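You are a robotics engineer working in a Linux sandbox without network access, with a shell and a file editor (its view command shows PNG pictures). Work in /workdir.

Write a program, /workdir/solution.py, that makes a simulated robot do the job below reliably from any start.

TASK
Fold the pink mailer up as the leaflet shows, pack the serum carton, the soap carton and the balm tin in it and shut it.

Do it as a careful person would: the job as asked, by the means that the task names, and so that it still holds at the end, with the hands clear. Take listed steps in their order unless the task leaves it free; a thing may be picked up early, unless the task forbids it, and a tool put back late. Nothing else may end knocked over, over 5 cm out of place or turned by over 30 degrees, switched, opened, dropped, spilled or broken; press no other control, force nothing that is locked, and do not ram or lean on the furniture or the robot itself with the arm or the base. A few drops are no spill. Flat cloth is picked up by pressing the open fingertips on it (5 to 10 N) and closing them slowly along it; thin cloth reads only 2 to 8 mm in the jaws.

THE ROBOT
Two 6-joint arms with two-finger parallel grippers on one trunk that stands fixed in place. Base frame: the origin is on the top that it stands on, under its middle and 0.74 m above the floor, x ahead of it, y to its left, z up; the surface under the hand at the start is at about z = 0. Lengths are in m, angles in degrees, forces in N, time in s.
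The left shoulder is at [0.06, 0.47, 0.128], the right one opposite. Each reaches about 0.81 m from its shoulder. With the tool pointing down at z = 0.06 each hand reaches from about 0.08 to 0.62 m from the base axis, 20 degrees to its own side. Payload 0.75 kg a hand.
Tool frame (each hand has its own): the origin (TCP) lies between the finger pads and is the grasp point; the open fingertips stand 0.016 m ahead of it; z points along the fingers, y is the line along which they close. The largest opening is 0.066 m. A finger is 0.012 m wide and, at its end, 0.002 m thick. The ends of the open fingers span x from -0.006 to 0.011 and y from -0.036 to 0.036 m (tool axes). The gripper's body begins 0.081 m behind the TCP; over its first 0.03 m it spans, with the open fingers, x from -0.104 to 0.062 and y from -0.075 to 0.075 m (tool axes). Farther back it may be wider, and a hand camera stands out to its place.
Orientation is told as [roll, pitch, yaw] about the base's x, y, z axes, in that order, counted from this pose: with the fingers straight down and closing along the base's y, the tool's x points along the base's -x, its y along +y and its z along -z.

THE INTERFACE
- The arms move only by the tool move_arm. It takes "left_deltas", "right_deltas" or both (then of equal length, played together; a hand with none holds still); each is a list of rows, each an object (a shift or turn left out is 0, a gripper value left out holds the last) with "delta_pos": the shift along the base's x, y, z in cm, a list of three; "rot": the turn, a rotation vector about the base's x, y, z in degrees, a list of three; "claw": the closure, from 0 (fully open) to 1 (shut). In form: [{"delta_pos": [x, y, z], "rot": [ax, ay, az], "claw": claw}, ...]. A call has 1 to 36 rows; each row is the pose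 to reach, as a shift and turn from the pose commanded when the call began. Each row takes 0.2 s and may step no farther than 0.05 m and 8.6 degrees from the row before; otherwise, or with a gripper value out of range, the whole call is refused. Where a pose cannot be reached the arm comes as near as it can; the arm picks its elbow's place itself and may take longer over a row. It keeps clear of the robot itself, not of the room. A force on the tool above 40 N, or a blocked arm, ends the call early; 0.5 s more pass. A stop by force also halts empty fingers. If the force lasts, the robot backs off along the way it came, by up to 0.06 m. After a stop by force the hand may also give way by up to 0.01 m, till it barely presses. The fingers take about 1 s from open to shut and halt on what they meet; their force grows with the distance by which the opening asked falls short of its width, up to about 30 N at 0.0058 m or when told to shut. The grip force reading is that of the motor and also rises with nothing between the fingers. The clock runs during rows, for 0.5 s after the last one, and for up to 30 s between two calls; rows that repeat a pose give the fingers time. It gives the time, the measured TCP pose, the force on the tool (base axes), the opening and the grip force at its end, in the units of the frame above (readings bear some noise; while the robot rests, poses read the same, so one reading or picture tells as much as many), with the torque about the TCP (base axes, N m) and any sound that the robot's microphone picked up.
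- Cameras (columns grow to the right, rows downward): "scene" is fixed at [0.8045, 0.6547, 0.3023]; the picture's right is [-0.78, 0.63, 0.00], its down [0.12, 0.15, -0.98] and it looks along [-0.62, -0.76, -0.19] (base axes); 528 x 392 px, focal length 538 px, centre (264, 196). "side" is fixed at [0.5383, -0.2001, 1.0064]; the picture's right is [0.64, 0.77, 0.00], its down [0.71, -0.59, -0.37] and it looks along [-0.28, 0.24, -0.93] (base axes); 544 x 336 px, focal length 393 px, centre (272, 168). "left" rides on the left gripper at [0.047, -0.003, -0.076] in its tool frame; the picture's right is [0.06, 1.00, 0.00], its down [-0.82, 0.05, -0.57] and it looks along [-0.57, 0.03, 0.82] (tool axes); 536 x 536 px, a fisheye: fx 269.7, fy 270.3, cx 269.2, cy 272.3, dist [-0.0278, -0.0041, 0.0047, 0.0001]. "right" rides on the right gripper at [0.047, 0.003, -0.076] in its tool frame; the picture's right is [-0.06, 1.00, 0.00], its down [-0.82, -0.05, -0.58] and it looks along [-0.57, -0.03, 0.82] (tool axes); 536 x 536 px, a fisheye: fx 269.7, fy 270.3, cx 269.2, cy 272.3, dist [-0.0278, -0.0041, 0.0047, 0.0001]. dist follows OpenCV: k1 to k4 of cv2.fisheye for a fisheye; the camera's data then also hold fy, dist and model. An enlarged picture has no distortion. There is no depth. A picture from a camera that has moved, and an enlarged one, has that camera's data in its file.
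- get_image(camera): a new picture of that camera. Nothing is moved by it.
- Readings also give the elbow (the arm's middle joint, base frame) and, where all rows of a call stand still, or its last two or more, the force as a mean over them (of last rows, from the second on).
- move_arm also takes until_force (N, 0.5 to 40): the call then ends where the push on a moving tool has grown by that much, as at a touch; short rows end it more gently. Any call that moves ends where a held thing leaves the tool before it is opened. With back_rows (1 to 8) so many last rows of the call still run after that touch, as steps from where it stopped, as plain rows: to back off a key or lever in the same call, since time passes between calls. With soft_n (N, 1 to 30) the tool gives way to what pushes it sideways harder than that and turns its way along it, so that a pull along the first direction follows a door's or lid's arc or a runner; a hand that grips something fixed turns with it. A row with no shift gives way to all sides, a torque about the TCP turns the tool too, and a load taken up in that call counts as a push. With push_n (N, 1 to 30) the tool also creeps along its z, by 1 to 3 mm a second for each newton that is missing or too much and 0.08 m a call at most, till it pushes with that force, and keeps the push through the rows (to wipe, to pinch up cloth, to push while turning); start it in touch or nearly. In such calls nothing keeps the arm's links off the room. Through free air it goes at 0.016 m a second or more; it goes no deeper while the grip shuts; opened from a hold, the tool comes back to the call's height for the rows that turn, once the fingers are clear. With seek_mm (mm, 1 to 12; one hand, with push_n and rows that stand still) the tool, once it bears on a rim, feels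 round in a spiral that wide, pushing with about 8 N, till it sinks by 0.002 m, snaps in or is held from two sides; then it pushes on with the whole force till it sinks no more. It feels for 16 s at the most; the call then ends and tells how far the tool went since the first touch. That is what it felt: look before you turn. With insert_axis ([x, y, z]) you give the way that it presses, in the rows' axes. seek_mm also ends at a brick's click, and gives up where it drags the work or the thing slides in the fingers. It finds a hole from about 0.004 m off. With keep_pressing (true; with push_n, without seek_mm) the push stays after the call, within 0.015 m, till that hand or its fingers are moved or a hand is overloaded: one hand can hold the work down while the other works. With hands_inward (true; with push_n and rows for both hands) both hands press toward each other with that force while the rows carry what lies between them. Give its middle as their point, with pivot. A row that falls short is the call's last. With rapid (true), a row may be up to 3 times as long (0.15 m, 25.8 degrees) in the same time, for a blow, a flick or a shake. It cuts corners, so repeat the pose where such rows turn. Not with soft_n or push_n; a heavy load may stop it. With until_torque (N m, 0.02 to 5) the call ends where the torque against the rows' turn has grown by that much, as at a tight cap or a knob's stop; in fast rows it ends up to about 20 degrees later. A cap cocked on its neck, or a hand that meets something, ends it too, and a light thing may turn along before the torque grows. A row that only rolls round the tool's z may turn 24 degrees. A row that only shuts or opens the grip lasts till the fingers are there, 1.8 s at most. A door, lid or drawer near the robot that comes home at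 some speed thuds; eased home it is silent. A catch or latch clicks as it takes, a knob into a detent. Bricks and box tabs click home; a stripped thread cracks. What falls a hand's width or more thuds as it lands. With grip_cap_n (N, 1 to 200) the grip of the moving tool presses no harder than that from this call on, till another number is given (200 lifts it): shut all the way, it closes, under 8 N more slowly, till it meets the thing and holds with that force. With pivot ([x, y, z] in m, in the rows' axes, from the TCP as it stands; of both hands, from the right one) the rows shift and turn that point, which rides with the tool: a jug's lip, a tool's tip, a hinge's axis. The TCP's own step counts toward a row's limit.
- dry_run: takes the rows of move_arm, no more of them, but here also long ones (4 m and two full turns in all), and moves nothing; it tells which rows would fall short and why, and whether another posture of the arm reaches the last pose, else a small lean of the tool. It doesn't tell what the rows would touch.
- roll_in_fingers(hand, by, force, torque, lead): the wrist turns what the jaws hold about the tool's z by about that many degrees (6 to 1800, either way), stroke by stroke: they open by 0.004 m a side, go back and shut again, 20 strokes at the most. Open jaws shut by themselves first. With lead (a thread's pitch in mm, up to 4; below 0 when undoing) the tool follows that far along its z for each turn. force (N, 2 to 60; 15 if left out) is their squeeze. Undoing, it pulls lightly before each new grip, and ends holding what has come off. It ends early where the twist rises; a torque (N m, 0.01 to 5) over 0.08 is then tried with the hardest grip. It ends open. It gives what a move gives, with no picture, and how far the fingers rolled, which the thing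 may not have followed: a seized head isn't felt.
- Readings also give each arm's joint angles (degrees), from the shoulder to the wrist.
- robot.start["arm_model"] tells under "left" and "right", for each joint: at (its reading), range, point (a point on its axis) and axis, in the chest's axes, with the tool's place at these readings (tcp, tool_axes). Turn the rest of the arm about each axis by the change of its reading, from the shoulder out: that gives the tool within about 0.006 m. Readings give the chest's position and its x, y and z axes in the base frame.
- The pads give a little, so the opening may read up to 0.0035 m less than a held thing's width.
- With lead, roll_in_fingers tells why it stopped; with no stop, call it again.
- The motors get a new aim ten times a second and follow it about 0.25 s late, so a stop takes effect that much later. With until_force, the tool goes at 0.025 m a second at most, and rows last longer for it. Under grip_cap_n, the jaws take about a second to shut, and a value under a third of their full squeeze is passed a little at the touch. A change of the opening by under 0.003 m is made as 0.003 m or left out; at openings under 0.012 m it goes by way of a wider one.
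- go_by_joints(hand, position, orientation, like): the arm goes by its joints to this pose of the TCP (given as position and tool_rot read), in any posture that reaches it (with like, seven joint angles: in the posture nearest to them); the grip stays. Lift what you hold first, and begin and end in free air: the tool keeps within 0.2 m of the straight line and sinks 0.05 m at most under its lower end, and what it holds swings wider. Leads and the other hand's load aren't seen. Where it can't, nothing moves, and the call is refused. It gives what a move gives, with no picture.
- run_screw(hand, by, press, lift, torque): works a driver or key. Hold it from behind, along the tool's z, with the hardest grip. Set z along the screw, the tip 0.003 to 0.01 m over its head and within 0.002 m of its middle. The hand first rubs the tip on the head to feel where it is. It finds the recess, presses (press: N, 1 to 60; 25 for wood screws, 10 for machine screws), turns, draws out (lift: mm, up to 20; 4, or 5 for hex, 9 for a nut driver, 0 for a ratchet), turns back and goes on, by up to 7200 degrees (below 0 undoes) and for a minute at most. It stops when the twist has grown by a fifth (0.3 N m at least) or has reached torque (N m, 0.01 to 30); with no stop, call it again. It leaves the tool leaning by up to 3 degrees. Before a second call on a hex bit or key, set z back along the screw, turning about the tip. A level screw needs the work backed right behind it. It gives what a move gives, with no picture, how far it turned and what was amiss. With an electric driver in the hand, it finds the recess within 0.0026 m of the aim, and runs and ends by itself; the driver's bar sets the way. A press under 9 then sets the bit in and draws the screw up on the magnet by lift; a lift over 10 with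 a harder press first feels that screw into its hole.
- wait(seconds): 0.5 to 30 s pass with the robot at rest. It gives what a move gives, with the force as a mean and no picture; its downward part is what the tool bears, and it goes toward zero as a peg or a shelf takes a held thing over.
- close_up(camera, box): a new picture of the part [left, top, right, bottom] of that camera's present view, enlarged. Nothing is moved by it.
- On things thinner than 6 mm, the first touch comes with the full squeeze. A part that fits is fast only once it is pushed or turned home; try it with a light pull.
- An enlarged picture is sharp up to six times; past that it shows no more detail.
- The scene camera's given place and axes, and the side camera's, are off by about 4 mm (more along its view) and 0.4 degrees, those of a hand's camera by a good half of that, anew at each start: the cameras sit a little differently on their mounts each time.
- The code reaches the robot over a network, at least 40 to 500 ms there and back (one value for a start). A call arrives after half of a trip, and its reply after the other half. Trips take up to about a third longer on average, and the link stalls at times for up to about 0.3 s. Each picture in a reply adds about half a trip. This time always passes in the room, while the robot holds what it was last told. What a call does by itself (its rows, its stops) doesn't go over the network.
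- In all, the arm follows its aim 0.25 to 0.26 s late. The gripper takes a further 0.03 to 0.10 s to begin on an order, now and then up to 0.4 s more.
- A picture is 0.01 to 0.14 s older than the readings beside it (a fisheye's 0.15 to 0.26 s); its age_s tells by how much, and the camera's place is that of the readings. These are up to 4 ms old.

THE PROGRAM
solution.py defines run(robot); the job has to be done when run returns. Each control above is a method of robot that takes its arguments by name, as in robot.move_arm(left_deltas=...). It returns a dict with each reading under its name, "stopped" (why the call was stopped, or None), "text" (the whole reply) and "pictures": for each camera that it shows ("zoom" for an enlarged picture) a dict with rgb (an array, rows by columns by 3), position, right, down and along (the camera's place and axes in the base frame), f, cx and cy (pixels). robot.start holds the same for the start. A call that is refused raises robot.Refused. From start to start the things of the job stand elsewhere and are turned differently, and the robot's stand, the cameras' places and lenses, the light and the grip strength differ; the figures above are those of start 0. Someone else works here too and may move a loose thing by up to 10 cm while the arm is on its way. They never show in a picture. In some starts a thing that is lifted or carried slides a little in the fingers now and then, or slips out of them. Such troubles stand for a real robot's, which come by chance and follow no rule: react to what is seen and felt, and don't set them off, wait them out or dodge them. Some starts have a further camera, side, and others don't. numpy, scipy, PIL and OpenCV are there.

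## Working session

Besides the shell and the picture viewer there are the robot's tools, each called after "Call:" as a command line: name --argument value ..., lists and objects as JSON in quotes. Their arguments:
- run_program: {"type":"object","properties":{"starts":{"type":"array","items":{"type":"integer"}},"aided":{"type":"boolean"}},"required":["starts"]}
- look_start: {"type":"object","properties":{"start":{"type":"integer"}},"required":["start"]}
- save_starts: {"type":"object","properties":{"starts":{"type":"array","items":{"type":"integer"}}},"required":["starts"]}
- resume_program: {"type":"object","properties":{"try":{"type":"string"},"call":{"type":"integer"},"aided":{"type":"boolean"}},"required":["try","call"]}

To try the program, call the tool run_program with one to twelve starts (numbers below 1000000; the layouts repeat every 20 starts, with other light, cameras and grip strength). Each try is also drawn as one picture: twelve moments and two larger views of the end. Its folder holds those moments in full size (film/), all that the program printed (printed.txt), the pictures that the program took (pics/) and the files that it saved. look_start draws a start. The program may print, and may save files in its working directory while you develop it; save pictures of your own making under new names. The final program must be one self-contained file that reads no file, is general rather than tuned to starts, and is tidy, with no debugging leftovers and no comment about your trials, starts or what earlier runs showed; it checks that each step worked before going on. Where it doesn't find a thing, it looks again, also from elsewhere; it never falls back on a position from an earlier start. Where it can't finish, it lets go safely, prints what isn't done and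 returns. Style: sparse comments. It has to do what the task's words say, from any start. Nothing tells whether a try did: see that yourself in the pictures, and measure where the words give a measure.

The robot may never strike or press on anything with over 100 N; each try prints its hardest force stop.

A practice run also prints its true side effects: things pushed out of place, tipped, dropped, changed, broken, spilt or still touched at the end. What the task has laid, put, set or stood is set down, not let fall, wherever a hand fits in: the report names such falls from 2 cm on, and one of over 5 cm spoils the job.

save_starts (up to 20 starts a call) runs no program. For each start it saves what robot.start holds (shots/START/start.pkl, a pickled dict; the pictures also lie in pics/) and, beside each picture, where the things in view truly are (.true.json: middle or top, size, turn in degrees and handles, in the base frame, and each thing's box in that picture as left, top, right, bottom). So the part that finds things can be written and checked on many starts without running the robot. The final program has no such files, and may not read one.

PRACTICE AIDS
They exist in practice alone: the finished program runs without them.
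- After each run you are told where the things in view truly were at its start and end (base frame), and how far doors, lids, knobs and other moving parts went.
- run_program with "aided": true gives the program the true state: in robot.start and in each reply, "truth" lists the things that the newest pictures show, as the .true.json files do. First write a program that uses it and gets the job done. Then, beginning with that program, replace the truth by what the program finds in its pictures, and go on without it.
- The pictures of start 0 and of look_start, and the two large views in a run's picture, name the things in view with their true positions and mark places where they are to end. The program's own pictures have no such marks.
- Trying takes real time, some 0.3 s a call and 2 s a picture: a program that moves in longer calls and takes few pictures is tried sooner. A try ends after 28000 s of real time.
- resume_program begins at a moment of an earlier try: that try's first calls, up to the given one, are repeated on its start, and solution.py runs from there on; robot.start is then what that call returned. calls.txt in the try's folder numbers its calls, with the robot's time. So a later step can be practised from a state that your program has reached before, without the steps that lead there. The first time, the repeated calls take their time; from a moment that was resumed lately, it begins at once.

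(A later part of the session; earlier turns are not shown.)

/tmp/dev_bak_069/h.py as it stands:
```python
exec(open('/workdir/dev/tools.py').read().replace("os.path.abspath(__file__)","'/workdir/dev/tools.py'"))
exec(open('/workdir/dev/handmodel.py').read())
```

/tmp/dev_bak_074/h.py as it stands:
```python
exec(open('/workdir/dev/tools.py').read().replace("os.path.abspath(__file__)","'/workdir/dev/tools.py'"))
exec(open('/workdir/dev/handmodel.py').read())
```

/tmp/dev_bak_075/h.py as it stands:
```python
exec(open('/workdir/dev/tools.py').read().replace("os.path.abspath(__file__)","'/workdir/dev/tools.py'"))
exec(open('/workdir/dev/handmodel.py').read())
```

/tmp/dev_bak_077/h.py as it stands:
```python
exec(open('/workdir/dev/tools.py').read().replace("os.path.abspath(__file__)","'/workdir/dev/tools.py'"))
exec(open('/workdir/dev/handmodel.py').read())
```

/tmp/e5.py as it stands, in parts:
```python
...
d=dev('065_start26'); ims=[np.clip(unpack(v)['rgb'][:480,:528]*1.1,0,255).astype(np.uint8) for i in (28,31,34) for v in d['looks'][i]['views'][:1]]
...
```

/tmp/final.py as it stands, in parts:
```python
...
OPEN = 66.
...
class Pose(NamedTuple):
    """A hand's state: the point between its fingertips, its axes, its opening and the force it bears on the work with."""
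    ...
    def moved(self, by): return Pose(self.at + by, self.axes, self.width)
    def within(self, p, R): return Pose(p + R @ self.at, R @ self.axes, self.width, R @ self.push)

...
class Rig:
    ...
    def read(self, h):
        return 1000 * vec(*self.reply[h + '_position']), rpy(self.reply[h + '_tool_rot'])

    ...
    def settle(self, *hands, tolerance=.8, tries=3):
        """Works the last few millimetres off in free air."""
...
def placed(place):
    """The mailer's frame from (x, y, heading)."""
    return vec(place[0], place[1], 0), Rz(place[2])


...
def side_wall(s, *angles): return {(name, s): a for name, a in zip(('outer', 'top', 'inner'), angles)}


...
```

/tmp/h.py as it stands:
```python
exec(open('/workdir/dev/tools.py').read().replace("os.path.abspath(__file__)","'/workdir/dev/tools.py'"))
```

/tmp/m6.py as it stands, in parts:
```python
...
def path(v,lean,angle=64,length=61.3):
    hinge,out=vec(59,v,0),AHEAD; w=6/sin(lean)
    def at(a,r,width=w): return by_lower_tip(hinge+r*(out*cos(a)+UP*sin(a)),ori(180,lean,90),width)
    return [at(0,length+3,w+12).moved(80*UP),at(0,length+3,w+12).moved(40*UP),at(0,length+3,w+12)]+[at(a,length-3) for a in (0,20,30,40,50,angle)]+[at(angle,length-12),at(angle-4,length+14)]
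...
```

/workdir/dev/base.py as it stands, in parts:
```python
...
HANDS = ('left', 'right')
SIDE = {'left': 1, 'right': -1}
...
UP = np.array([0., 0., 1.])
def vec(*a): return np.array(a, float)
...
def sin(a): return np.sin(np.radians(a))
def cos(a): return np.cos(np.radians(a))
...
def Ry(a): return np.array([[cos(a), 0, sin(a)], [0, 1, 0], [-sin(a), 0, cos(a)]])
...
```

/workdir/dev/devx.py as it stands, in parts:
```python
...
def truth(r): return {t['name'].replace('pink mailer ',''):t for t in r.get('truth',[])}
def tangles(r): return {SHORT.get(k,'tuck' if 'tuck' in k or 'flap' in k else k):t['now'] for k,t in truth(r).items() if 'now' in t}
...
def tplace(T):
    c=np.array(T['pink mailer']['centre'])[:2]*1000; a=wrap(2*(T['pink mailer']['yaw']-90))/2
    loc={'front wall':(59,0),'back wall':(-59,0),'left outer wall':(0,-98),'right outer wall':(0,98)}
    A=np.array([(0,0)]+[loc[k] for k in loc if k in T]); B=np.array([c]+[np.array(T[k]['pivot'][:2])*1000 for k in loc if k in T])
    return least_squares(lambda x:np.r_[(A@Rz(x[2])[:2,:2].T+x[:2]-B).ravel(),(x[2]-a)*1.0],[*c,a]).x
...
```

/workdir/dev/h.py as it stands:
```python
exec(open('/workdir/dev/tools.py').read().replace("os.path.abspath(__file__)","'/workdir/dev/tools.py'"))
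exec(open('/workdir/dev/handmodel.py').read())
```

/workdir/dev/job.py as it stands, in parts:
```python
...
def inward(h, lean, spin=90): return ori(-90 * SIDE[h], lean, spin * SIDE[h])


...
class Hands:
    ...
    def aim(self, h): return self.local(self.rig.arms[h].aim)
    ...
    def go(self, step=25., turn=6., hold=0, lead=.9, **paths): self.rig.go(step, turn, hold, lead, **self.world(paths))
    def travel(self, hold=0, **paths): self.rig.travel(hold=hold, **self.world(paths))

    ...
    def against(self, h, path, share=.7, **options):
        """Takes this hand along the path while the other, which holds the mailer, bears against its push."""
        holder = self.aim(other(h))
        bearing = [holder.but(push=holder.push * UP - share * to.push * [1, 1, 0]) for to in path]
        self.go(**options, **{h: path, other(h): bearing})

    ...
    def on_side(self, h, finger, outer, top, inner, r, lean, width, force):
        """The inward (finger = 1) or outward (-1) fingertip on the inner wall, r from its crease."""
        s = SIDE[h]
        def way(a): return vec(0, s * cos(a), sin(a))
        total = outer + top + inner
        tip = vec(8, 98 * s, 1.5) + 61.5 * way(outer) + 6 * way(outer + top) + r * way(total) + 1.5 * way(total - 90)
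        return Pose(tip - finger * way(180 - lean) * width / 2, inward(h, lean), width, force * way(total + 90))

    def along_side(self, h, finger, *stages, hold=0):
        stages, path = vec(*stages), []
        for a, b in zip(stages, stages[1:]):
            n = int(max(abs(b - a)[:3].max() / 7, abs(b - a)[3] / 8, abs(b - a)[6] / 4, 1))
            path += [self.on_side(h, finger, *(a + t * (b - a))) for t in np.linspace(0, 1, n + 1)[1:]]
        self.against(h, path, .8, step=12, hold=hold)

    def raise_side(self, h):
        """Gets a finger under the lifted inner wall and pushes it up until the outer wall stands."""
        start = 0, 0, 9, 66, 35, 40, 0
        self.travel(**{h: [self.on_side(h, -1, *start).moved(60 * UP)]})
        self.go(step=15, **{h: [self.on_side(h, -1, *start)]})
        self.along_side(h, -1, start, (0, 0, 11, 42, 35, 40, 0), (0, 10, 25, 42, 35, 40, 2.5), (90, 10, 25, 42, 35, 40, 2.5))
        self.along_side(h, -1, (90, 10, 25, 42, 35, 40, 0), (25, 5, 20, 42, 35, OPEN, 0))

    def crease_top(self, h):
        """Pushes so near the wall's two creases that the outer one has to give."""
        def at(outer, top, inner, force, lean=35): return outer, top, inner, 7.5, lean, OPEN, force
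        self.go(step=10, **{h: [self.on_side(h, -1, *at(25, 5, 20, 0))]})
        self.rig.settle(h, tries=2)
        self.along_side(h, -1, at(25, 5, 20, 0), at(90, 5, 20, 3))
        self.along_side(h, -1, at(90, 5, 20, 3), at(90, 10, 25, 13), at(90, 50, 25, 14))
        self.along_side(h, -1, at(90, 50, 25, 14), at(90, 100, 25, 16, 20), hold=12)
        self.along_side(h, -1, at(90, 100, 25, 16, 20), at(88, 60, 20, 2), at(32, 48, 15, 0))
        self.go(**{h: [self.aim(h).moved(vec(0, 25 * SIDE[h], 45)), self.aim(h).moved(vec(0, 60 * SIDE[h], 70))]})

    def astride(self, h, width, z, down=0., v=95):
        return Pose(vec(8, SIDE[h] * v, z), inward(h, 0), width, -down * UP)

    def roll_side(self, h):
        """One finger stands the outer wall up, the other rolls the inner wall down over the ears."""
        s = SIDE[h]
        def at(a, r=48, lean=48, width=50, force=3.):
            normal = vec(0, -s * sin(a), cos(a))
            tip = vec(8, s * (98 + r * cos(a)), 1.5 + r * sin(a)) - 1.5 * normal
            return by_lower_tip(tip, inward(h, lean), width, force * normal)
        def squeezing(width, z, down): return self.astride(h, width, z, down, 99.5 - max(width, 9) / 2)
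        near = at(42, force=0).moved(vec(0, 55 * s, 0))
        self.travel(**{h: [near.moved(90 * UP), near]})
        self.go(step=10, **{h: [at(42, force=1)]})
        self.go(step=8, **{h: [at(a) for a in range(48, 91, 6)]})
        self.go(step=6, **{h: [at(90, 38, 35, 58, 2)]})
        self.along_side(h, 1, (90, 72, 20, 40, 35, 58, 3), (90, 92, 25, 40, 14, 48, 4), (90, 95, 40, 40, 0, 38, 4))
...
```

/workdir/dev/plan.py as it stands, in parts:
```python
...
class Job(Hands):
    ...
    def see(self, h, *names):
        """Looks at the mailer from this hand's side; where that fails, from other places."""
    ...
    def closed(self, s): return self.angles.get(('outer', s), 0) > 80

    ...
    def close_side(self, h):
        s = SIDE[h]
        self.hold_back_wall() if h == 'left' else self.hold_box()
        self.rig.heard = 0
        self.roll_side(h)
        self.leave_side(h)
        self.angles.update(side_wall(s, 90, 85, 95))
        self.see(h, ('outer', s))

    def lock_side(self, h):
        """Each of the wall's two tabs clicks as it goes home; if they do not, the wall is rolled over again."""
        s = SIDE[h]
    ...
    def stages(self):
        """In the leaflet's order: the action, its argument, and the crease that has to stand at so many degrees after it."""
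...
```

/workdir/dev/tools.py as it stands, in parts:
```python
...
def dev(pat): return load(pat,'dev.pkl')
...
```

```bash
cd /workdir && cat > /tmp/c1.py <<'E'
exec(open('/workdir/dev/h.py').read())
for f in sorted(sum([glob.glob(f'/workdir/runs/{r}_start*') for r in sys.argv[1:]],[])):
    if not os.path.exists(f+'/dev.pkl'): continue
    pat=os.path.basename(f); d=dev(pat); known={}; line={}; n={}
    marks=sorted((S['calls'],n) for n,S in d['marks'].items())
    for i,e in enumerate(d['log'],1):
        known.update(truth(e['reply'])); st=[n for n,_ in e['stack']]; stage=([n for c,n in marks if c<i] or [''])[-1]
        if stage[:11]=='crease_side':
            h=stage[12:]; s=SIDE[h]; F=tangles(e['reply'])
            if 'crease_top' in st and abs(e['aim'][h][3]).max()>12 and np.linalg.norm(e['aim'][h][3])>15.5:
                pl=tplace(known)+d['gauge']; p,R=placed(pl); hand=Pose(*e['pose'][h]).within(-R.T@p,R.T); y=hand.axes[:,1]*np.sign(hand.axes[1,1]*s); tip=hand.at+y*hand.width/2
                line[h]='%s tip v%.1f z%.1f low%.1f o%s t%s i%s'%(h[0],s*tip[1],tip[2],e['low'][h],*['%.0f'%F[k,s] if (k,s) in F else '?' for k in ('outer','top','inner')]); n[h]=n.get(h,0)+1
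    for h in HANDS:
        if h in line:
            K=tangles({'truth':d['marks']['close_side_'+h]['known'].values()}) if 'close_side_'+h in d['marks'] else {}
            line[h]+=' -> t%.0f i%.0f n%d'%(K.get(('top',SIDE[h]),-1),K.get(('inner',SIDE[h]),-1),n[h])
    print(pat.ljust(13),' | '.join(v.ljust(58) for v in line.values()))
E
python3 /tmp/c1.py 074 075 076 078 2>&1 | cut -c1-200
```

```text
074_start63   
074_start64   
074_start65   
074_start68   
074_start70   
074_start71   
074_start72   
074_start73   
074_start74   
074_start75   
074_start78   
074_start79   
075_start80   l tip v85.5 z57.4 low2.7 o89 t98 i49 -> t56 i30 n1         | r tip v85.9 z56.7 low2.4 o89 t99 i47 -> t55 i27 n1        
075_start81   l tip v87.1 z57.4 low1.7 o89 t99 i38 -> t53 i28 n1         | r tip v85.2 z56.4 low0.8 o89 t99 i45 -> t55 i23 n1        
075_start82   l tip v84.4 z56.0 low0.3 o89 t98 i48 -> t55 i30 n1         | r tip v89.5 z62.7 low0.0 o84 t75 i48 -> t41 i25 n1        
075_start83   l tip v84.8 z57.3 low1.6 o89 t98 i48 -> t56 i29 n1         | r tip v87.5 z58.3 low0.4 o89 t99 i48 -> t56 i24 n1        
075_start84   l tip v87.3 z64.7 low1.4 o89 t82 i16 -> t43 i27 n1         | r tip v84.8 z57.3 low2.3 o89 t99 i46 -> t55 i26 n1        
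075_start85   l tip v83.9 z56.2 low0.9 o88 t84 i60 -> t47 i32 n1         | r tip v87.8 z58.4 low1.5 o88 t99 i38 -> t55 i22 n1        
075_start86   l tip v87.2 z64.3 low1.9 o88 t82 i27 -> t46 i22 n1         | r tip v84.7 z55.4 low1.8 o89 t98 i47 -> t54 i27 n1        
075_start87   l tip v88.4 z65.0 low1.2 o87 t81 i22 -> t43 i28 n1         | r tip v84.1 z56.5 low1.9 o89 t99 i46 -> t55 i24 n1        
075_start88   l tip v84.7 z64.3 low0.1 o91 t84 i10 -> t45 i24 n1         | r tip v85.1 z55.1 low0.9 o89 t98 i45 -> t55 i24 n1        
075_start89   l tip v85.7 z57.7 low2.0 o89 t98 i49 -> t56 i31 n1         | r tip v85.3 z55.7 low1.1 o89 t99 i45 -> t56 i24 n1        
075_start90   l tip v86.3 z57.7 low1.2 o89 t98 i50 -> t55 i30 n1         | r tip v87.3 z58.5 low0.4 o88 t99 i38 -> t52 i24 n1        
075_start91   l tip v85.6 z64.0 low1.3 o90 t80 i18 -> t44 i26 n1         | r tip v87.0 z58.7 low0.1 o88 t99 i38 -> t56 i22 n1        
076_start100  l tip v85.8 z57.1 low2.6 o89 t98 i49 -> t55 i30 n1         | r tip v85.2 z57.1 low2.4 o89 t99 i46 -> t56 i25 n1        
076_start101  l tip v86.8 z57.0 low1.5 o89 t98 i50 -> t56 i31 n1         | r tip v87.1 z58.1 low1.4 o89 t99 i47 -> t56 i25 n1        
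076_start102  l tip v87.0 z58.3 low0.6 o88 t99 i38 -> t54 i28 n1         | r tip v86.8 z59.6 low0.1 o88 t92 i45 -> t51 i25 n1        
076_start103  l tip v84.7 z56.7 low1.5 o89 t98 i47 -> t56 i30 n1         | r tip v86.1 z57.7 low0.5 o89 t99 i46 -> t56 i23 n1        
076_start92   l tip v85.2 z56.5 low2.3 o89 t98 i49 -> t53 i31 n1         | r tip v85.0 z56.9 low1.4 o88 t91 i53 -> t50 i28 n1        
076_start93   l tip v86.0 z65.0 low1.4 o89 t76 i26 -> t41 i30 n1         | r tip v86.5 z58.4 low0.1 o89 t99 i47 -> t55 i24 n1        
076_start94   l tip v84.1 z57.6 low2.4 o88 t85 i58 -> t47 i31 n1         | r tip v84.9 z55.5 low2.4 o87 t84 i55 -> t46 i29 n1        
076_start95   l tip v84.1 z55.6 low1.3 o88 t89 i55 -> t50 i30 n1         | r tip v85.9 z57.4 low0.8 o88 t89 i48 -> t50 i26 n1        
076_start96   l tip v84.7 z56.1 low1.1 o89 t99 i47 -> t55 i28 n1         | r tip v84.3 z55.1 low1.6 o89 t98 i44 -> t54 i23 n1        
076_start97   l tip v85.4 z57.5 low0.1 o89 t98 i48 -> t55 i29 n1         | r tip v86.2 z57.5 low0.6 o89 t99 i46 -> t56 i24 n1        
076_start98   l tip v83.8 z56.7 low2.0 o88 t89 i55 -> t49 i30 n1         | r tip v84.4 z57.1 low2.1 o88 t87 i50 -> t48 i28 n1        
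076_start99   l tip v84.0 z55.9 low0.8 o88 t87 i57 -> t48 i30 n1         | r tip v86.9 z58.9 low2.0 o86 t73 i66 -> t40 i34 n1        
078_start120  l tip v82.1 z54.2 low2.6 o88 t86 i57 -> t47 i31 n2         | r tip v81.5 z55.1 low2.5 o84 t29 i102 -> t33 i55 n1       
078_start121  l tip v107.3 z16.8 low1.7 o-0 t3 i119 -> t-1 i-1 n8       
078_start122  l tip v84.6 z56.1 low0.5 o89 t99 i46 -> t55 i29 n1         | r tip v86.5 z58.0 low-0.1 o88 t98 i38 -> t52 i26 n1       
078_start123  l tip v83.7 z56.4 low2.1 o88 t90 i54 -> t50 i29 n1         | r tip v85.0 z56.3 low0.5 o84 t34 i100 -> t36 i54 n1       
078_start135  l tip v86.8 z64.7 low1.9 o89 t75 i29 -> t40 i30 n1         | r tip v87.7 z59.3 low0.9 o88 t99 i38 -> t53 i24 n1        
078_start136  l tip v85.0 z63.8 low1.3 o90 t85 i14 -> t48 i15 n1         | r tip v85.0 z56.8 low1.6 o87 t74 i69 -> t40 i36 n1        
078_start137  l tip v86.4 z58.1 low0.5 o89 t98 i50 -> t56 i30 n1         | r tip v86.6 z59.0 low1.6 o89 t99 i38 -> t55 i22 n1        
078_start138  l tip v84.2 z64.3 low1.9 o90 t73 i35 -> t40 i30 n1        
```

```bash
cd /workdir && cat dev/handmodel.py | head -20; cat > /tmp/c2.py <<'E'
exec(open('/workdir/dev/h.py').read())
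for f in sorted(sum([glob.glob(f'/workdir/runs/{r}_start*') for r in sys.argv[1:]],[])):
    if not os.path.exists(f+'/dev.pkl'): continue
    pat=os.path.basename(f); d=dev(pat); known={}; line={}; n={}
    marks=sorted((S['calls'],n) for n,S in d['marks'].items())
    for i,e in enumerate(d['log'],1):
        known.update(truth(e['reply'])); st=[n for n,_ in e['stack']]; stage=([n for c,n in marks if c<i] or [''])[-1]
        if stage[:10]=='close_side' and 'roll_side' in st and 'travel' not in st and e['name']=='move_arm':
            h=stage[11:]; s=SIDE[h]; F=tangles(e['reply']); n[h]=n.get(h,0)+1
            if n[h] in(3,4,5):
                pl=tplace(known)+d['gauge']; p,R=placed(pl); hand=Pose(*e['pose'][h]).within(-R.T@p,R.T); y=hand.axes[:,1]*np.sign(hand.axes[1,1]*s); tip=hand.at+y*hand.width/2
                line[h]=line.get(h,h[0])+' [v%5.1f z%2.0f o%s t%s i%s]'%(s*tip[1],tip[2],*['%2.0f'%F[k,s] if (k,s) in F else ' ?' for k in ('outer','top','inner')])
    print(pat[9:].ljust(3),' | '.join(v.ljust(58) for v in line.values()))
E
python3 /tmp/c2.py 075 076 078 2>&1 | cut -c1-200
```

```text
from scipy.spatial import cKDTree
def _box(x0,x1,y0,y1,z0,z1,st=8):
    g=[np.linspace(a,b,max(2,int(abs(b-a)/st)+1)) for a,b in ((x0,x1),(y0,y1),(z0,z1))]
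    P=np.stack(np.meshgrid(*g,indexing='ij'),-1); m=np.ones(P.shape[:3],bool); m[1:-1,1:-1,1:-1]=False
    return P[m]
_BODY=np.r_[_box(-33,33,-75,75,-112,-88),_box(15,58,-11,11,-104,-80),_box(-125,-72,-25,25,-148,-97),_box(-72,-30,-15,15,-150,-125),_box(-32,32,-32,32,-245,-112,12)]
def _finger(w):
    out=[]
    for z in np.arange(0,-89,-4.):
        x0,x1=-np.interp(-z,[0,58],[5,31]),np.interp(-z,[0,58],[5,24]); y0=w/2+np.interp(-z,[0,58],[0,5.5]); y1=w/2+np.interp(-z,[0,45],[2,24])
        out+=[(x,y*s,z) for x in np.linspace(x0,x1,4) for y in (y0,y1) for s in (1,-1)]
    return np.array(out)
def hand_points(h,pose,arm=True):
    P=pose.at+np.r_[_BODY,_finger(pose.width)]@pose.axes.T
    return P
def clearance(poses):
    if np.linalg.norm(poses['left'].at-poses['right'].at)>380: return 99
    return cKDTree(hand_points('left',poses['left'])).query(hand_points('right',poses['right']),distance_upper_bound=99)[0].min()

def panel_points(angles,place,least=8):
80  l [v 98.3 z51 o90 t56 i30] [v 98.8 z42 o90 t56 i30] [v103.2 z31 o88 t86 i59] | r [v 98.9 z50 o90 t56 i27] [v 99.6 z40 o90 t55 i27] [v102.6 z33 o88 t89 i52]
81  l [v 99.2 z52 o90 t56 i30] [v 99.1 z43 o90 t56 i30] [v105.1 z30 o88 t87 i58] | r [v 99.0 z51 o90 t56 i23] [v 99.6 z41 o90 t58 i23] [v103.2 z34 o88 t87 i52]
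82  l [v 99.0 z53 o90 t55 i30] [v 99.9 z42 o89 t54 i30] [v104.3 z31 o88 t87 i59] | r [v 99.7 z51 o88 t42 i25] [v 99.1 z42 o89 t51 i29] [v104.8 z33 o88 t88 i56]
83  l [v 97.7 z52 o90 t56 i29] [v 98.1 z42 o90 t56 i29] [v103.7 z29 o88 t90 i57] | r [v 99.7 z49 o90 t56 i24] [v 99.9 z39 o90 t59 i24] [v103.5 z33 o88 t90 i50]
84  l [v 99.0 z52 o90 t45 i28] [v 99.3 z44 o90 t50 i29] [v104.6 z31 o88 t93 i53] | r [v 97.8 z50 o90 t55 i26] [v 98.2 z40 o90 t56 i26] [v103.6 z32 o88 t87 i55]
85  l [v 98.0 z51 o90 t47 i32] [v 98.2 z43 o90 t49 i32] [v103.5 z30 o88 t82 i63] | r [v 99.4 z51 o90 t56 i22] [v 99.5 z41 o90 t58 i22] [v103.6 z34 o88 t93 i46]
86  l [v 99.0 z51 o90 t46 i22] [v 98.8 z42 o90 t56 i24] [v103.5 z31 o89 t98 i46] | r [v 99.0 z50 o90 t54 i28] [v 99.2 z41 o90 t54 i27] [v102.9 z34 o88 t86 i53]
87  l [v 99.0 z51 o90 t44 i28] [v 99.2 z43 o89 t50 i30] [v106.2 z31 o88 t91 i57] | r [v 97.6 z51 o90 t56 i25] [v 97.7 z42 o90 t55 i24] [v102.3 z34 o88 t87 i53]
88  l [v 98.5 z52 o90 t46 i25] [v 98.4 z44 o90 t52 i26] [v104.3 z33 o88 t90 i53] | r [v100.3 z50 o90 t55 i25] [v100.2 z40 o90 t58 i25] [v104.0 z34 o88 t88 i53]
89  l [v 97.9 z52 o90 t56 i31] [v 98.3 z43 o90 t56 i30] [v102.8 z30 o88 t87 i59] | r [v100.0 z50 o90 t56 i25] [v100.5 z40 o90 t56 i24] [v103.8 z32 o88 t90 i51]
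90  l [v 99.3 z52 o90 t56 i31] [v 99.9 z43 o89 t56 i31] [v103.6 z30 o88 t87 i58] | r [v 99.9 z51 o90 t53 i24] [v100.0 z41 o90 t56 i24] [v105.0 z33 o88 t91 i51]
91  l [v 99.5 z52 o90 t44 i26] [v 99.5 z43 o90 t51 i29] [v104.9 z31 o88 t92 i52] | r [v100.0 z52 o90 t56 i22] [v100.4 z41 o90 t59 i22] [v106.4 z32 o88 t91 i53]
100 l [v 99.1 z51 o90 t56 i31] [v100.1 z41 o88 t56 i30] [v104.8 z29 o88 t88 i58] | r [v 98.1 z50 o90 t56 i25] [v 98.3 z41 o90 t56 i25] [v103.2 z34 o88 t88 i52]
101 l [v 99.8 z52 o90 t57 i31] [v100.2 z43 o89 t56 i30] [v104.6 z31 o88 t83 i60] | r [v100.3 z50 o90 t56 i25] [v100.3 z40 o90 t57 i25] [v104.5 z33 o88 t89 i53]
102 l [v 98.6 z53 o90 t55 i28] [v100.4 z42 o88 t55 i28] [v104.1 z30 o88 t87 i59] | r [v 98.9 z50 o89 t52 i26] [v 98.4 z41 o90 t55 i26] [v104.1 z33 o88 t83 i59]
103 l [v 98.2 z53 o90 t56 i30] [v 98.5 z43 o90 t56 i29] [v102.7 z30 o88 t86 i57] | r [v 98.7 z52 o90 t56 i24] [v 99.8 z41 o90 t58 i24] [v105.0 z33 o88 t90 i52]
92  l [v 99.5 z53 o90 t54 i31] [v 99.2 z43 o90 t53 i31] [v104.0 z30 o88 t84 i62] | r [v 99.0 z49 o90 t51 i28] [v 99.4 z41 o90 t53 i28] [v103.3 z33 o87 t84 i56]
93  l [v 98.5 z51 o90 t41 i30] [v 98.2 z42 o90 t48 i33] [v104.3 z31 o88 t88 i57] | r [v 99.6 z51 o90 t56 i25] [v 99.3 z41 o90 t55 i24] [v105.0 z33 o88 t86 i58]
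94  l [v 98.8 z53 o90 t48 i31] [v100.3 z43 o88 t51 i32] [v104.0 z31 o88 t83 i65] | r [v 98.4 z49 o90 t46 i29] [v 99.3 z40 o90 t50 i30] [v102.1 z33 o87 t84 i55]
95  l [v 98.9 z52 o90 t50 i30] [v 99.8 z43 o89 t52 i30] [v102.2 z31 o88 t83 i61] | r [v 99.6 z50 o90 t50 i26] [v100.0 z40 o90 t55 i26] [v104.6 z34 o88 t84 i57]
96  l [v 98.1 z52 o90 t56 i28] [v 98.5 z43 o90 t56 i28] [v105.3 z30 o88 t88 i59] | r [v 98.6 z51 o90 t54 i23] [v 99.3 z42 o90 t56 i23] [v103.9 z33 o88 t92 i48]
97  l [v 98.3 z53 o90 t56 i29] [v 99.5 z42 o89 t55 i29] [v104.0 z30 o88 t89 i58] | r [v 99.8 z52 o89 t56 i24] [v100.4 z41 o88 t59 i24] [v105.7 z33 o88 t85 i58]
98  l [v 98.1 z52 o90 t49 i31] [v 99.0 z42 o89 t52 i31] [v102.9 z30 o88 t85 i61] | r [v 97.4 z50 o90 t48 i28] [v 98.0 z41 o90 t51 i28] [v103.3 z33 o87 t82 i60]
99  l [v 98.4 z53 o90 t49 i30] [v 99.2 z44 o89 t50 i30] [v104.4 z31 o88 t80 i66] | r [v 97.9 z51 o90 t40 i35] [v 98.2 z40 o90 t46 i38] [v102.2 z32 o87 t71 i72]
120 l [v 98.8 z51 o90 t48 i31] [v 98.4 z43 o90 t49 i31] [v103.9 z30 o88 t81 i65] | r [v 98.9 z51 o90 t34 i56] [v 99.2 z40 o90 t33 i56] [v103.3 z34 o86 t51 i90]
121 
122 l [v 98.2 z53 o90 t56 i29] [v100.3 z43 o88 t56 i29] [v104.8 z30 o88 t85 i61] | r [v100.9 z51 o88 t53 i26] [v 99.7 z41 o89 t55 i26] [v104.6 z32 o88 t82 i61]
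123 l [v 97.8 z51 o90 t50 i29] [v 98.7 z43 o89 t53 i29] [v103.7 z30 o88 t86 i60] | r [v100.6 z51 o90 t36 i54] [v101.1 z40 o90 t36 i54] [v104.9 z33 o86 t49 i94]
135 l [v 98.7 z52 o90 t41 i30] [v 99.2 z43 o90 t48 i34] [v104.4 z31 o88 t86 i59] | r [v100.5 z51 o90 t53 i24] [v100.2 z41 o89 t57 i24] [v106.1 z33 o88 t90 i53]
136 l [v 97.7 z52 o90 t48 i15] [v 98.1 z44 o90 t60 i18] [v102.7 z32 o89 t98 i44] | r [v 99.2 z52 o90 t40 i37] [v 99.7 z41 o90 t44 i38] [v104.0 z33 o86 t69 i73]
137 l [v 98.6 z53 o90 t56 i30] [v 99.2 z43 o90 t55 i29] [v104.2 z31 o88 t88 i58] | r [v 99.1 z51 o90 t56 i23] [v 99.9 z40 o89 t60 i23] [v104.6 z33 o88 t90 i52]
138 l [v 97.7 z51 o90 t40 i30] [v112.5 z44 o76 t56 i40] [v101.9 z53 o85 t28 i89]
```

```bash
cd /workdir && cat tr; ./tr "'078_start121',269,298" | cut -c1-250; ./tr "'078_start122',195,215" | cut -c1-250
```

```text
#!/bin/bash
python3 -c "
exec(open('/workdir/dev/h.py').read())
trace($1)"
269    see [ 280.3 -125.9    2.7] 
270 lift_side/lift/land/_dropping:1721 |L [1 202 86] d[1. 0.7 2.3] F[0 1 1] P[0 0 0] w54.0
271 lift_side/lift/land:938 |L [0 202 13] d[0.2 0.6 2.4] F[0 0 2] P[0 0 0] w54.0
272 lift_side/lift/land/settle:285 |L [0 202 10] d[0.1 0.8 -0.8] F[1 0 2] P[0 0 0] w54.0
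273 lift_side/lift/land/settle:285 |L [1 201 10] d[1.2 -0.4 -0.8] F[-1 0 -1] P[0 0 0] w54.0
274 lift_side/lift/land:940 |L [-2 201 4] d[-1.6 -0.6 1.7] F[-1 1 14] P[0 0 -3] w54.0
275 lift_side/lift:973 |L [0 200 5] d[0.1 -1.2 0.9] F[0 -1 1] P[0 0 0] w54.0
276 lift_side/lift:974 |L [1 205 3] d[0.5 3.5 -0.8] F[-2 5 4] P[0 0 0] w42.6
277 lift_side/lift:933 |L [0 204 3] d[0.4 2.8 -1.2] F[-3 15 6] P[0 -9 -1] w43.7 |R [-23 -38 3] d[-0.2 -0.2 -0.4] F[1 -6 29] P[0 6 -24] w0.0
278 lift_side/lift:933 |L [0 165 60] d[0.3 2.8 0.8] F[-3 9 13] P[0 -3 -8] w42.6 |R [-23 -38 3] d[0. -0.5 -0.4] F[0 0 30] P[0 2 -24] w0.0 in+=70 to+=2
279 lift_side/lift:933 |L [-3 170 70] d[-3.1 -3. -3. ] F[2 -3 0] P[0 0 0] w42.2 |R [-23 -38 3] d[0.1 -0.5 -0.5] F[0 1 30] P[0 0 -24] w0.0 in+=33 to+=0
280 lift_side/see/rise:927 |L [-1 171 134] d[-1.2 -2.2 -0.8] F[-1 -1 -1] P[0 0 0] w42.2
281 lift_side/see/_dropping:1721 |L [26 165 161] d[0.6 -0. 1.3] F[1 -3 0] P[0 0 0] w65.7
283    see [ 280.4 -126.4    2.5] 
284 crease_side/raise_side/_dropping:1721 |L [8 215 82] d[0.4 0.4 -0.2] F[2 -3 0] P[0 0 0] w39.9
285 crease_side/raise_side:1064 |L [8 216 22] d[0.3 1.3 0.2] F[0 0 1] P[0 0 0] w39.9
286 crease_side/raise_side/along_side:933 |L [6 56 114] d[-2.3 -1.3 -1.2] F[-1 2 0] P[0 -2 -1] w39.9 |R [-23 -37 3] d[-0.1 -0.5 -0.5] F[1 0 29] P[0 2 -24] w0.0 ou+=7
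287 crease_side/raise_side/along_side:933 |L [7 159 80] d[-0.5 -0.9 -0.2] F[1 -2 0] P[0 0 0] w64.6 |R [-23 -37 3] d[-0. -0.5 -0.4] F[1 3 30] P[0 0 -24] w0.0
288 crease_side/crease_top:1071 |L [9 137 56] d[1.5 -0.6 1.4] F[-1 2 0] P[0 0 0] w64.6
289 crease_side/crease_top/settle:285 |L [8 137 54] d[0.3 -0.5 -0.1] F[-1 0 2] P[0 0 0] w64.6
290 crease_side/crease_top/along_side:933 |L [4 67 96] d[-3.6 -1.5 0.3] F[0 2 0] P[0 -3 -1] w64.6 |R [-23 -37 3] d[0.1 -0.5 -0.4] F[0 0 31] P[0 2 -24] w0.0
291 crease_side/crease_top/along_side:933 |L [-6 64 57] d[-13.6 4.9 -31.8] F[0 2 0] P[0 -4 -14] w64.6 |R [-23 -37 3] d[-0. -0.5 -0.4] F[1 -1 28] P[0 3 -24] w0.0
292 crease_side/crease_top/along_side:933 |L [18 78 31] d[10.3 24.3 -39. ] F[-2 3 0] P[0 9 -13] w64.6 |R [-23 -37 3] d[0.2 -0.8 -0.5] F[1 11 31] P[0 -7 -24] w0.0
293 crease_side/crease_top/along_side:933 |L [5 125 66] d[-3. -0.3 -0.2] F[1 -3 0] P[0 0 0] w64.6 |R [-23 -37 3] d[0.1 -0.7 -0.5] F[0 2 29] P[0 0 -24] w0.0
294 crease_side/crease_top:1077 |L [7 185 137] d[-1.5 0.1 0.9] F[2 -1 -1] P[0 0 0] w64.6
295 crease_side/see/_dropping:1721 |L [26 167 163] d[1.2 1.8 2.5] F[-1 2 -2] P[0 0 0] w64.6
297    see [ 280.4 -126.7    2.5] 
298 crease_side/raise_side/_dropping:1721 |L [8 216 82] d[-0. 1.6 0.2] F[1 -2 0] P[0 0 0] w39.9
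195 crease_side/raise_side:1064 |L [8 214 21] d[0.2 -0.7 -1. ] F[1 0 1] P[0 0 0] w39.9
196 crease_side/raise_side/along_side:933 |L [7 59 116] d[-0.5 1.1 0. ] F[-1 3 1] P[0 -2 -1] w39.9 |R [-26 -38 4] d[-0.7 -0.3 -0.4] F[0 -1 30] P[0 2 -24] w0.0 in+=49 to+=8 ou+=79
197 crease_side/raise_side/along_side:933 |L [8 159 81] d[0.4 -1. 0.1] F[1 -2 0] P[0 0 0] w66.1 |R [-26 -38 4] d[-0.7 -0.3 -0.3] F[-1 1 29] P[0 0 -24] w0.0 in+=29 to+=1 ou+=37
198 crease_side/crease_top:1071 |L [9 136 56] d[1.1 -2.4 1.5] F[-2 2 1] P[0 0 0] w66.1
199 crease_side/crease_top/settle:285 |L [9 137 54] d[0.9 -1. -0.5] F[1 -2 0] P[0 0 0] w66.1
200 crease_side/crease_top/settle:285 |L [6 139 53] d[-1.8 0.8 -1.2] F[1 -2 -2] P[0 0 0] w66.1
201 crease_side/crease_top/along_side:933 |L [6 69 96] d[-2. 0.7 0.7] F[0 4 1] P[0 -3 -1] w66.1 |R [-26 -38 4] d[-0.6 -0.4 -0.3] F[0 -3 29] P[0 2 -24] w0.0 ou+=90
202 crease_side/crease_top/along_side:933 |L [5 60 79] d[-2.7 0.3 -10.6] F[0 1 13] P[0 -4 -14] w64.0 |R [-26 -38 4] d[-0.6 -0.3 -0.3] F[-1 -5 33] P[0 3 -24] w0.0 to+=84 in+=48 ou+=87 frea+=89
203 crease_side/crease_top/along_side:933 |L [5 56 67] d[-2.5 1.7 -3.5] F[-2 -7 17] P[0 9 -13] w62.3 |R [-26 -38 4] d[-0.9 -0.3 -0.3] F[0 8 33] P[0 -7 -24] w0.0 to+=99 in+=46 ou+=89
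204 crease_side/crease_top/along_side:933 |L [7 126 66] d[-1. 1.3 -0.8] F[1 -2 0] P[0 0 0] w66.1 |R [-26 -38 4] d[-0.7 -0.3 -0.3] F[0 -1 34] P[0 0 -24] w0.0 in+=29 to+=56 ou+=43
205 crease_side/crease_top:1077 |L [8 186 135] d[-0.4 1.1 -2. ] F[1 -2 -1] P[0 0 0] w66.1
206 crease_side/see/_dropping:1721 |L [25 166 160] d[-0. 0.6 0.4] F[-1 2 -1] P[0 0 0] w66.1
208    see [ 276.  -124.8    2.4] 
209 close_side/hold_back_wall/see/rise:927 |R [-22 -39 134] d[2.8 0.4 -0.7] F[0 1 -1] P[0 0 0] w0.0
210 close_side/hold_back_wall/see/_dropping:1721 |R [25 -165 160] d[0.3 0.5 0.2] F[2 1 1] P[0 0 0] w66.1
212    see [ 275.6 -125.7    2.1] 
213 ide/hold_back_wall/raise_back_wall/_dropping:1721 |R [-68 -94 89] d[0.3 0.9 -1.2] F[0 0 1] P[0 0 0] w23.8
214 close_side/hold_back_wall/raise_back_wall:1027 |R [-69 -94 46] d[-0.7 0.9 0.3] F[0 0 1] P[0 0 0] w23.8
215 e_side/hold_back_wall/raise_back_wall/settle:285 |R [-69 -93 45] d[-0.9 1.5 -0.9] F[-1 -1 1] P[0 0 0] w23.8
```

```bash
cd /workdir && cat > /tmp/c3.py <<'E'
exec(open('/workdir/dev/h.py').read())
rows=[]
for f in sorted(sum([glob.glob(f'/workdir/runs/{r}_start*') for r in sys.argv[1:]],[])):
    if not os.path.exists(f+'/dev.pkl'): continue
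    pat=os.path.basename(f); d=dev(pat); known={}; line={}; n={}; fin={}
    marks=sorted((S['calls'],n) for n,S in d['marks'].items())
    for i,e in enumerate(d['log'],1):
        known.update(truth(e['reply'])); st=[n for n,_ in e['stack']]; stage=([n for c,n in marks if c<i] or [''])[-1]
        if stage[:11]=='crease_side' and 'along_side' in st:
            h=stage[12:]; s=SIDE[h]; F=tangles(e['reply']); n[h]=n.get(h,0)+1
            if n[h] in(1,3,4,5):
                pl=tplace(known)+d['gauge']; p,R=placed(pl); hand=Pose(*e['pose'][h]).within(-R.T@p,R.T); y=hand.axes[:,1]*np.sign(hand.axes[1,1]*s); tip=hand.at+y*hand.width/2
                line[h]=line.get(h,h[0])+(' [v%5.1f z%4.1f '%(s*tip[1],tip[2]) if n[h]>1 else ' [')+'o%s t%s i%s]'%tuple('%2.0f'%F[k,s] if (k,s) in F else ' ?' for k in ('outer','top','inner'))
                if n[h]==5: fin[h]=F.get(('inner',s),0)-F.get(('top',s),0)
    rows+=[(h,fin.get(h,0),pat[9:].ljust(3)+' '+line[h]) for h in line]
for r in sorted(rows): print(r[2])
E
python3 /tmp/c3.py 075 076 078 2>&1 | cut -c1-200
```

```text
88  l [o86 t 7 i38] [v 95.4 z73.2 o91 t 5 i25] [v 82.4 z65.4 o93 t72 i25] [v 84.7 z64.3 o91 t84 i10]
136 l [o91 t10 i24] [v 94.8 z74.7 o91 t 7 i16] [v 83.6 z64.8 o92 t80 i19] [v 85.0 z63.8 o90 t85 i14]
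84  l [o81 t 8 i45] [v 96.7 z74.1 o90 t 2 i27] [v 84.5 z65.3 o92 t64 i41] [v 87.3 z64.7 o89 t82 i16]
91  l [o84 t 8 i41] [v 95.4 z74.9 o91 t 4 i26] [v 83.9 z65.3 o92 t70 i31] [v 85.6 z64.0 o90 t80 i18]
81  l [o80 t 8 i50] [v 94.6 z76.0 o91 t 4 i31] [v 83.5 z64.5 o91 t67 i48] [v 87.1 z57.4 o89 t99 i38]
102 l [o81 t 8 i47] [v 94.2 z75.4 o91 t 5 i31] [v 83.3 z64.6 o92 t70 i41] [v 87.0 z58.3 o88 t99 i38]
87  l [o78 t 9 i50] [v 95.8 z74.8 o90 t 2 i28] [v 84.2 z65.8 o92 t70 i35] [v 88.4 z65.0 o87 t81 i22]
86  l [o88 t 7 i33] [v 95.5 z75.5 o91 t 4 i22] [v 84.0 z65.1 o92 t76 i30] [v 87.2 z64.3 o88 t82 i27]
122 l [o79 t 8 i49] [v 96.0 z76.9 o90 t 2 i29] [v 85.7 z60.4 o87 t84 i48] [v 84.6 z56.1 o89 t99 i46]
96  l [o80 t 8 i48] [v 94.9 z76.7 o90 t 1 i28] [v 85.0 z60.1 o88 t90 i42] [v 84.7 z56.1 o89 t99 i47]
82  l [o78 t 8 i52] [v 96.1 z77.2 o89 t 1 i29] [v 85.7 z60.7 o87 t84 i48] [v 84.4 z56.0 o89 t98 i48]
103 l [o79 t 8 i50] [v 94.6 z76.3 o90 t 1 i29] [v 84.6 z59.9 o88 t92 i41] [v 84.7 z56.7 o89 t98 i47]
97  l [o80 t 8 i48] [v 96.8 z77.1 o89 t 1 i28] [v 86.1 z61.2 o87 t88 i45] [v 85.4 z57.5 o89 t98 i48]
93  l [o80 t 8 i50] [v 94.9 z75.3 o91 t 4 i31] [v 84.0 z65.9 o92 t67 i38] [v 86.0 z65.0 o89 t76 i26]
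83  l [o78 t 9 i51] [v 94.4 z76.0 o90 t 2 i29] [v 83.9 z59.5 o88 t96 i37] [v 84.8 z57.3 o89 t98 i48]
80  l [o78 t 8 i51] [v 93.9 z76.6 o90 t 2 i30] [v 85.1 z59.9 o88 t92 i41] [v 85.5 z57.4 o89 t98 i49]
89  l [o76 t 9 i54] [v 94.1 z76.5 o90 t 2 i30] [v 85.6 z60.0 o88 t94 i40] [v 85.7 z57.7 o89 t98 i49]
100 l [o78 t 9 i53] [v 93.8 z77.0 o90 t 2 i30] [v 85.4 z59.2 o88 t98 i35] [v 85.8 z57.1 o89 t98 i49]
92  l [o75 t 9 i56] [v 96.3 z76.7 o89 t 2 i30] [v 85.9 z60.2 o87 t85 i48] [v 85.2 z56.5 o89 t98 i49]
101 l [o80 t 8 i50] [v 95.0 z77.1 o91 t 1 i30] [v 85.6 z59.5 o89 t98 i35] [v 86.8 z57.0 o89 t98 i50]
90  l [o76 t 8 i54] [v 94.9 z76.4 o90 t 2 i31] [v 85.3 z59.6 o89 t98 i37] [v 86.3 z57.7 o89 t98 i50]
137 l [o79 t 8 i50] [v 96.2 z77.0 o90 t 1 i29] [v 85.9 z60.4 o89 t94 i39] [v 86.4 z58.1 o89 t98 i50]
135 l [o80 t 8 i50] [v 95.2 z75.7 o91 t 3 i30] [v 83.9 z64.8 o92 t65 i41] [v 86.8 z64.7 o89 t75 i29]
138 l [o74 t10 i56] [v 94.0 z75.1 o91 t 4 i32] [v 82.8 z65.2 o92 t68 i39] [v 84.2 z64.3 o90 t73 i35]
123 l [o78 t 9 i51] [v 94.5 z76.1 o90 t 1 i28] [v 84.5 z59.9 o86 t81 i50] [v 83.7 z56.4 o88 t90 i54]
95  l [o77 t 9 i54] [v 93.5 z77.2 o91 t 3 i31] [v 84.9 z59.8 o86 t81 i50] [v 84.1 z55.6 o88 t89 i55]
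98  l [o73 t10 i57] [v 95.2 z76.4 o90 t 1 i30] [v 85.6 z60.3 o86 t80 i52] [v 83.8 z56.7 o88 t89 i55]
99  l [o78 t 9 i51] [v 94.5 z76.2 o91 t 2 i28] [v 84.5 z59.9 o86 t80 i51] [v 84.0 z55.9 o88 t87 i57]
94  l [o81 t 8 i47] [v 94.5 z76.6 o90 t 3 i27] [v 86.5 z61.3 o86 t78 i50] [v 84.1 z57.6 o88 t85 i58]
85  l [o77 t 8 i54] [v 93.4 z77.7 o90 t 2 i30] [v 84.4 z59.9 o86 t78 i53] [v 83.9 z56.2 o88 t84 i60]
120 l [o15 t-0 i29] [v 93.7 z73.0 o15 t-0 i28] [v 93.9 z35.5 o15 t-0 i28] [v108.9 z19.9 o15 t-0 i28]
121 l [o 7 t-0 i ?] [v 92.0 z77.1 o 7 t-0 i33] [v 90.4 z40.6 o 7 t-0 i33] [v108.2 z23.1 o 7 t-0 i33]
135 r [o87 t 8 i35] [v 96.2 z76.5 o90 t 5 i23] [v 86.1 z68.2 o90 t58 i38] [v 87.7 z59.3 o88 t99 i38]
137 r [o89 t 7 i34] [v 95.5 z76.7 o90 t 4 i23] [v 84.5 z66.5 o90 t68 i38] [v 86.6 z59.0 o89 t99 i38]
85  r [o89 t 7 i33] [v 95.7 z76.4 o90 t 4 i22] [v 84.6 z65.2 o90 t74 i35] [v 87.8 z58.4 o88 t99 i38]
91  r [o88 t 7 i34] [v 97.0 z75.9 o90 t 3 i21] [v 85.7 z66.7 o90 t70 i34] [v 87.0 z58.7 o88 t99 i38]
90  r [o88 t 7 i36] [v 95.7 z76.9 o90 t 3 i24] [v 84.7 z66.0 o90 t68 i40] [v 87.3 z58.5 o88 t99 i38]
122 r [o83 t 8 i42] [v 96.4 z76.2 o90 t 1 i26] [v 85.4 z64.8 o90 t73 i42] [v 86.5 z58.0 o88 t98 i38]
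96  r [o89 t11 i31] [v 94.1 z75.4 o90 t12 i26] [v 82.0 z63.5 o89 t78 i33] [v 84.3 z55.1 o89 t98 i44]
89  r [o87 t 8 i37] [v 95.4 z74.0 o90 t 8 i28] [v 82.0 z61.5 o90 t81 i39] [v 85.3 z55.7 o89 t99 i45]
81  r [o89 t 7 i35] [v 94.6 z76.2 o90 t 7 i28] [v 84.8 z64.3 o90 t78 i37] [v 85.2 z56.4 o89 t99 i45]
88  r [o88 t 7 i38] [v 95.6 z75.3 o90 t 5 i26] [v 83.2 z63.3 o90 t78 i36] [v 85.1 z55.1 o89 t98 i45]
100 r [o88 t 7 i36] [v 93.4 z76.6 o90 t 5 i26] [v 82.9 z65.6 o90 t66 i42] [v 85.2 z57.1 o89 t99 i46]
87  r [o87 t 7 i38] [v 93.8 z74.9 o90 t 5 i26] [v 83.3 z64.4 o91 t74 i39] [v 84.1 z56.5 o89 t99 i46]
103 r [o88 t 7 i35] [v 95.5 z76.4 o90 t 2 i23] [v 84.4 z65.7 o90 t71 i38] [v 86.1 z57.7 o89 t99 i46]
97  r [o87 t 7 i37] [v 95.9 z75.4 o90 t 4 i24] [v 85.7 z66.1 o91 t70 i38] [v 86.2 z57.5 o89 t99 i46]
84  r [o86 t 7 i40] [v 94.3 z76.4 o90 t 2 i26] [v 82.9 z65.0 o90 t71 i43] [v 84.8 z57.3 o89 t99 i46]
80  r [o86 t 7 i41] [v 94.2 z76.2 o90 t 4 i28] [v 84.2 z66.1 o90 t62 i44] [v 85.9 z56.7 o89 t99 i47]
101 r [o86 t 7 i39] [v 95.6 z75.9 o90 t 5 i26] [v 85.3 z66.1 o90 t67 i41] [v 87.1 z58.1 o89 t99 i47]
93  r [o86 t 7 i37] [v 95.8 z76.9 o90 t 1 i24] [v 84.7 z66.8 o90 t62 i41] [v 86.5 z58.4 o89 t99 i47]
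86  r [o86 t 6 i41] [v 93.8 z76.4 o90 t 4 i29] [v 83.5 z64.1 o90 t69 i46] [v 84.7 z55.4 o89 t98 i47]
83  r [o88 t 6 i36] [v 96.3 z76.0 o90 t 3 i24] [v 85.6 z65.9 o90 t68 i40] [v 87.5 z58.3 o89 t99 i48]
102 r [o84 t 8 i40] [v 95.9 z76.1 o90 t 1 i24] [v 84.6 z67.5 o90 t58 i41] [v 86.8 z59.6 o88 t92 i45]
95  r [o87 t 8 i37] [v 95.6 z75.7 o90 t 6 i26] [v 85.5 z64.7 o91 t77 i38] [v 85.9 z57.4 o88 t89 i48]
92  r [o86 t 7 i38] [v 95.4 z75.3 o90 t 5 i26] [v 85.1 z64.2 o90 t78 i40] [v 85.0 z56.9 o88 t91 i53]
98  r [o86 t 6 i38] [v 93.4 z75.2 o90 t 4 i26] [v 83.0 z65.4 o90 t67 i42] [v 84.4 z57.1 o88 t87 i50]
94  r [o90 t11 i27] [v 93.2 z77.0 o90 t10 i21] [v 83.9 z62.9 o88 t80 i31] [v 84.9 z55.5 o87 t84 i55]
82  r [o84 t 8 i39] [v 97.1 z77.3 o88 t 2 i25] [v 84.4 z69.0 o90 t48 i48] [v 89.5 z62.7 o84 t75 i48]
99  r [o88 t 6 i36] [v 93.8 z77.4 o90 t 2 i24] [v 82.9 z67.4 o90 t55 i45] [v 86.9 z58.9 o86 t73 i66]
136 r [o86 t 7 i41] [v 94.7 z78.0 o90 t 3 i27] [v 84.2 z65.2 o90 t65 i48] [v 85.0 z56.8 o87 t74 i69]
123 r [o88 t 7 i36] [v 96.7 z75.2 o90 t 6 i27] [v 84.4 z62.2 o80 t73 i43] [v 85.0 z56.3 o84 t34 i100]
120 r [o84 t 8 i42] [v 93.6 z75.4 o90 t 6 i29] [v 80.7 z61.1 o78 t68 i50] [v 81.5 z55.1 o84 t29 i102]
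```

```bash
cd /workdir && python3 - <<'E'
p='dev/job.py'; s=open(p).read()
a=s.index("    def raise_side(self, h):"); b=s.index("    def astride(self")
new='''    def raise_side(self, h):
        """Gets a finger under the lifted inner wall and pushes it up, ever nearer its crease, until the outer wall stands."""
        start, up = (0, 0, 9, 66, 35, 40, 0), (90, 8, 28, 24, 35, OPEN)
        self.travel(**{h: [self.on_side(h, -1, *start).moved(60 * UP)]})
        self.go(step=15, **{h: [self.on_side(h, -1, *start)]})
        self.along_side(h, -1, start, (0, 0, 11, 42, 35, 40, 0), (0, 10, 25, 38, 35, 44, 2.5), (40, 8, 28, 26, 35, 58, 3), (*up, 3))
        self.along_side(h, -1, (*up, 0), (25, 5, 20, 30, 35, OPEN, 0))
        self.leave_raised(h)

    def leave_raised(self, h):
        self.go(**{h: [self.aim(h).moved(vec(0, 25 * SIDE[h], 35)), self.aim(h).moved(vec(0, 50 * SIDE[h], 70))]})

    def on_top(self, h, outer, top, lean, force=0., slant=0.):
        """The flat ends of the shut fingers across the edge between the wall's top and the inner wall."""
        s = SIDE[h]
        def way(a): return vec(0, s * cos(a), sin(a))
        edge = vec(14, 98 * s, 1.5) + 61.5 * way(outer) + 6.5 * way(outer + top) + 1.5 * way(90 - lean)
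        return Pose(edge, Ry(12) @ inward(h, lean, 180), 0, force * way(270 - lean - slant))

    def crease_top(self, h):
        """Irons the wall's narrow top over, which leaves the crease beyond it as it is."""
        def through(*stages, hold=0):
            rows = [a + t * (b - a) for a, b in zip(vec(*stages), vec(*stages[1:])) for t in np.linspace(0, 1, 10)[1:]]
            self.against(h, [self.on_top(h, *row) for row in rows], .8, step=12, hold=hold)
        start, up, over = (28, 0, 35, 0, 0), (90, 0, 50, 3, 20), (90, 95, -3, 22, 14)
        self.travel(**{h: [self.on_top(h, *start).moved(vec(0, 45 * SIDE[h], 80)), self.on_top(h, *start).moved(vec(0, 25 * SIDE[h], 10))]})
        self.go(step=10, **{h: [self.on_top(h, *start)]})
        self.rig.settle(h, tries=2)
        through(start, up)
        through(up, (90, 20, 50, 14, 4), (90, 65, 22, 20, 8))
        through((90, 65, 22, 20, 8), over, hold=10)
        through(over, (88, 58, 25, 3, 10), (30, 50, 35, 0, 0))
        self.leave_raised(h)

'''
s=s[:a]+new+s[b:]
open(p,'w').write(s)
p='dev/plan.py'; s=open(p).read()
s=s.replace('''        self.angles.update(side_wall(s, 90, 85, 95))
        self.see(h, ('outer', s))
''','''        self.angles.update(side_wall(s, 90, 85, 95))
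        self.see(h, ('outer', s))
        if not self.closed(s):
            self.crease_top(h)
''')
open(p,'w').write(s)
E
./mk "" && python3 dev/sim.py 2>&1 | sed -n '/== crease_side_left/,/== close_side_left/p;/== crease_side_right/,/== close_side_right/p;/clear\|dry\|Error\|Stuck/p'
```

```text
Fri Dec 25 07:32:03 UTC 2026
! 70 fold_back_ear/fold hands clear by 13 at row 20
! 71 fold_back_ear/fold hands clear by 15 at row 0
== crease_side_left
! 100 crease_side/raise_side left over the items at z 21
! 101 crease_side/raise_side/along_side left 1 from in+ row 2 at [ 13.  22. -24.]
! 101 crease_side/raise_side/along_side left over the items at z 31
! 104 crease_top/travel/travel left over the items at z 42
! 105 crease_side/crease_top left over the items at z 35
! 106 crease_side/crease_top/through left over the items at z 38
! 107 crease_side/crease_top/through left over the items at z 46
! 109 crease_side/crease_top/through left over the items at z 44

== close_side_left
! 156 fold_front_ear/crease_front_ear hands clear by 15 at row 2
== crease_side_right
! 173 crease_side/raise_side/along_side left 1 from ou+ row 0 at [ 2.  0. -4.]
! 173 crease_side/raise_side/along_side right 1 from in- row 3 at [ -5. -23.  -0.]
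! 174 crease_side/raise_side/along_side left 1 from ou+ row 0 at [ 2.  0. -4.]
! 178 crease_side/crease_top/through left 1 from ou+ row 0 at [ 2.  0. -4.]
! 179 crease_side/crease_top/through left 1 from ou+ row 10 at [  9.   1. -12.]
! 180 crease_side/crease_top/through left 1 from ou+ row 0 at [  9.   1. -12.]
! 181 crease_side/crease_top/through left 1 from ou+ row 17 at [ 2.  0. -4.]

== close_side_right
dry ok 297 calls 668 s
```

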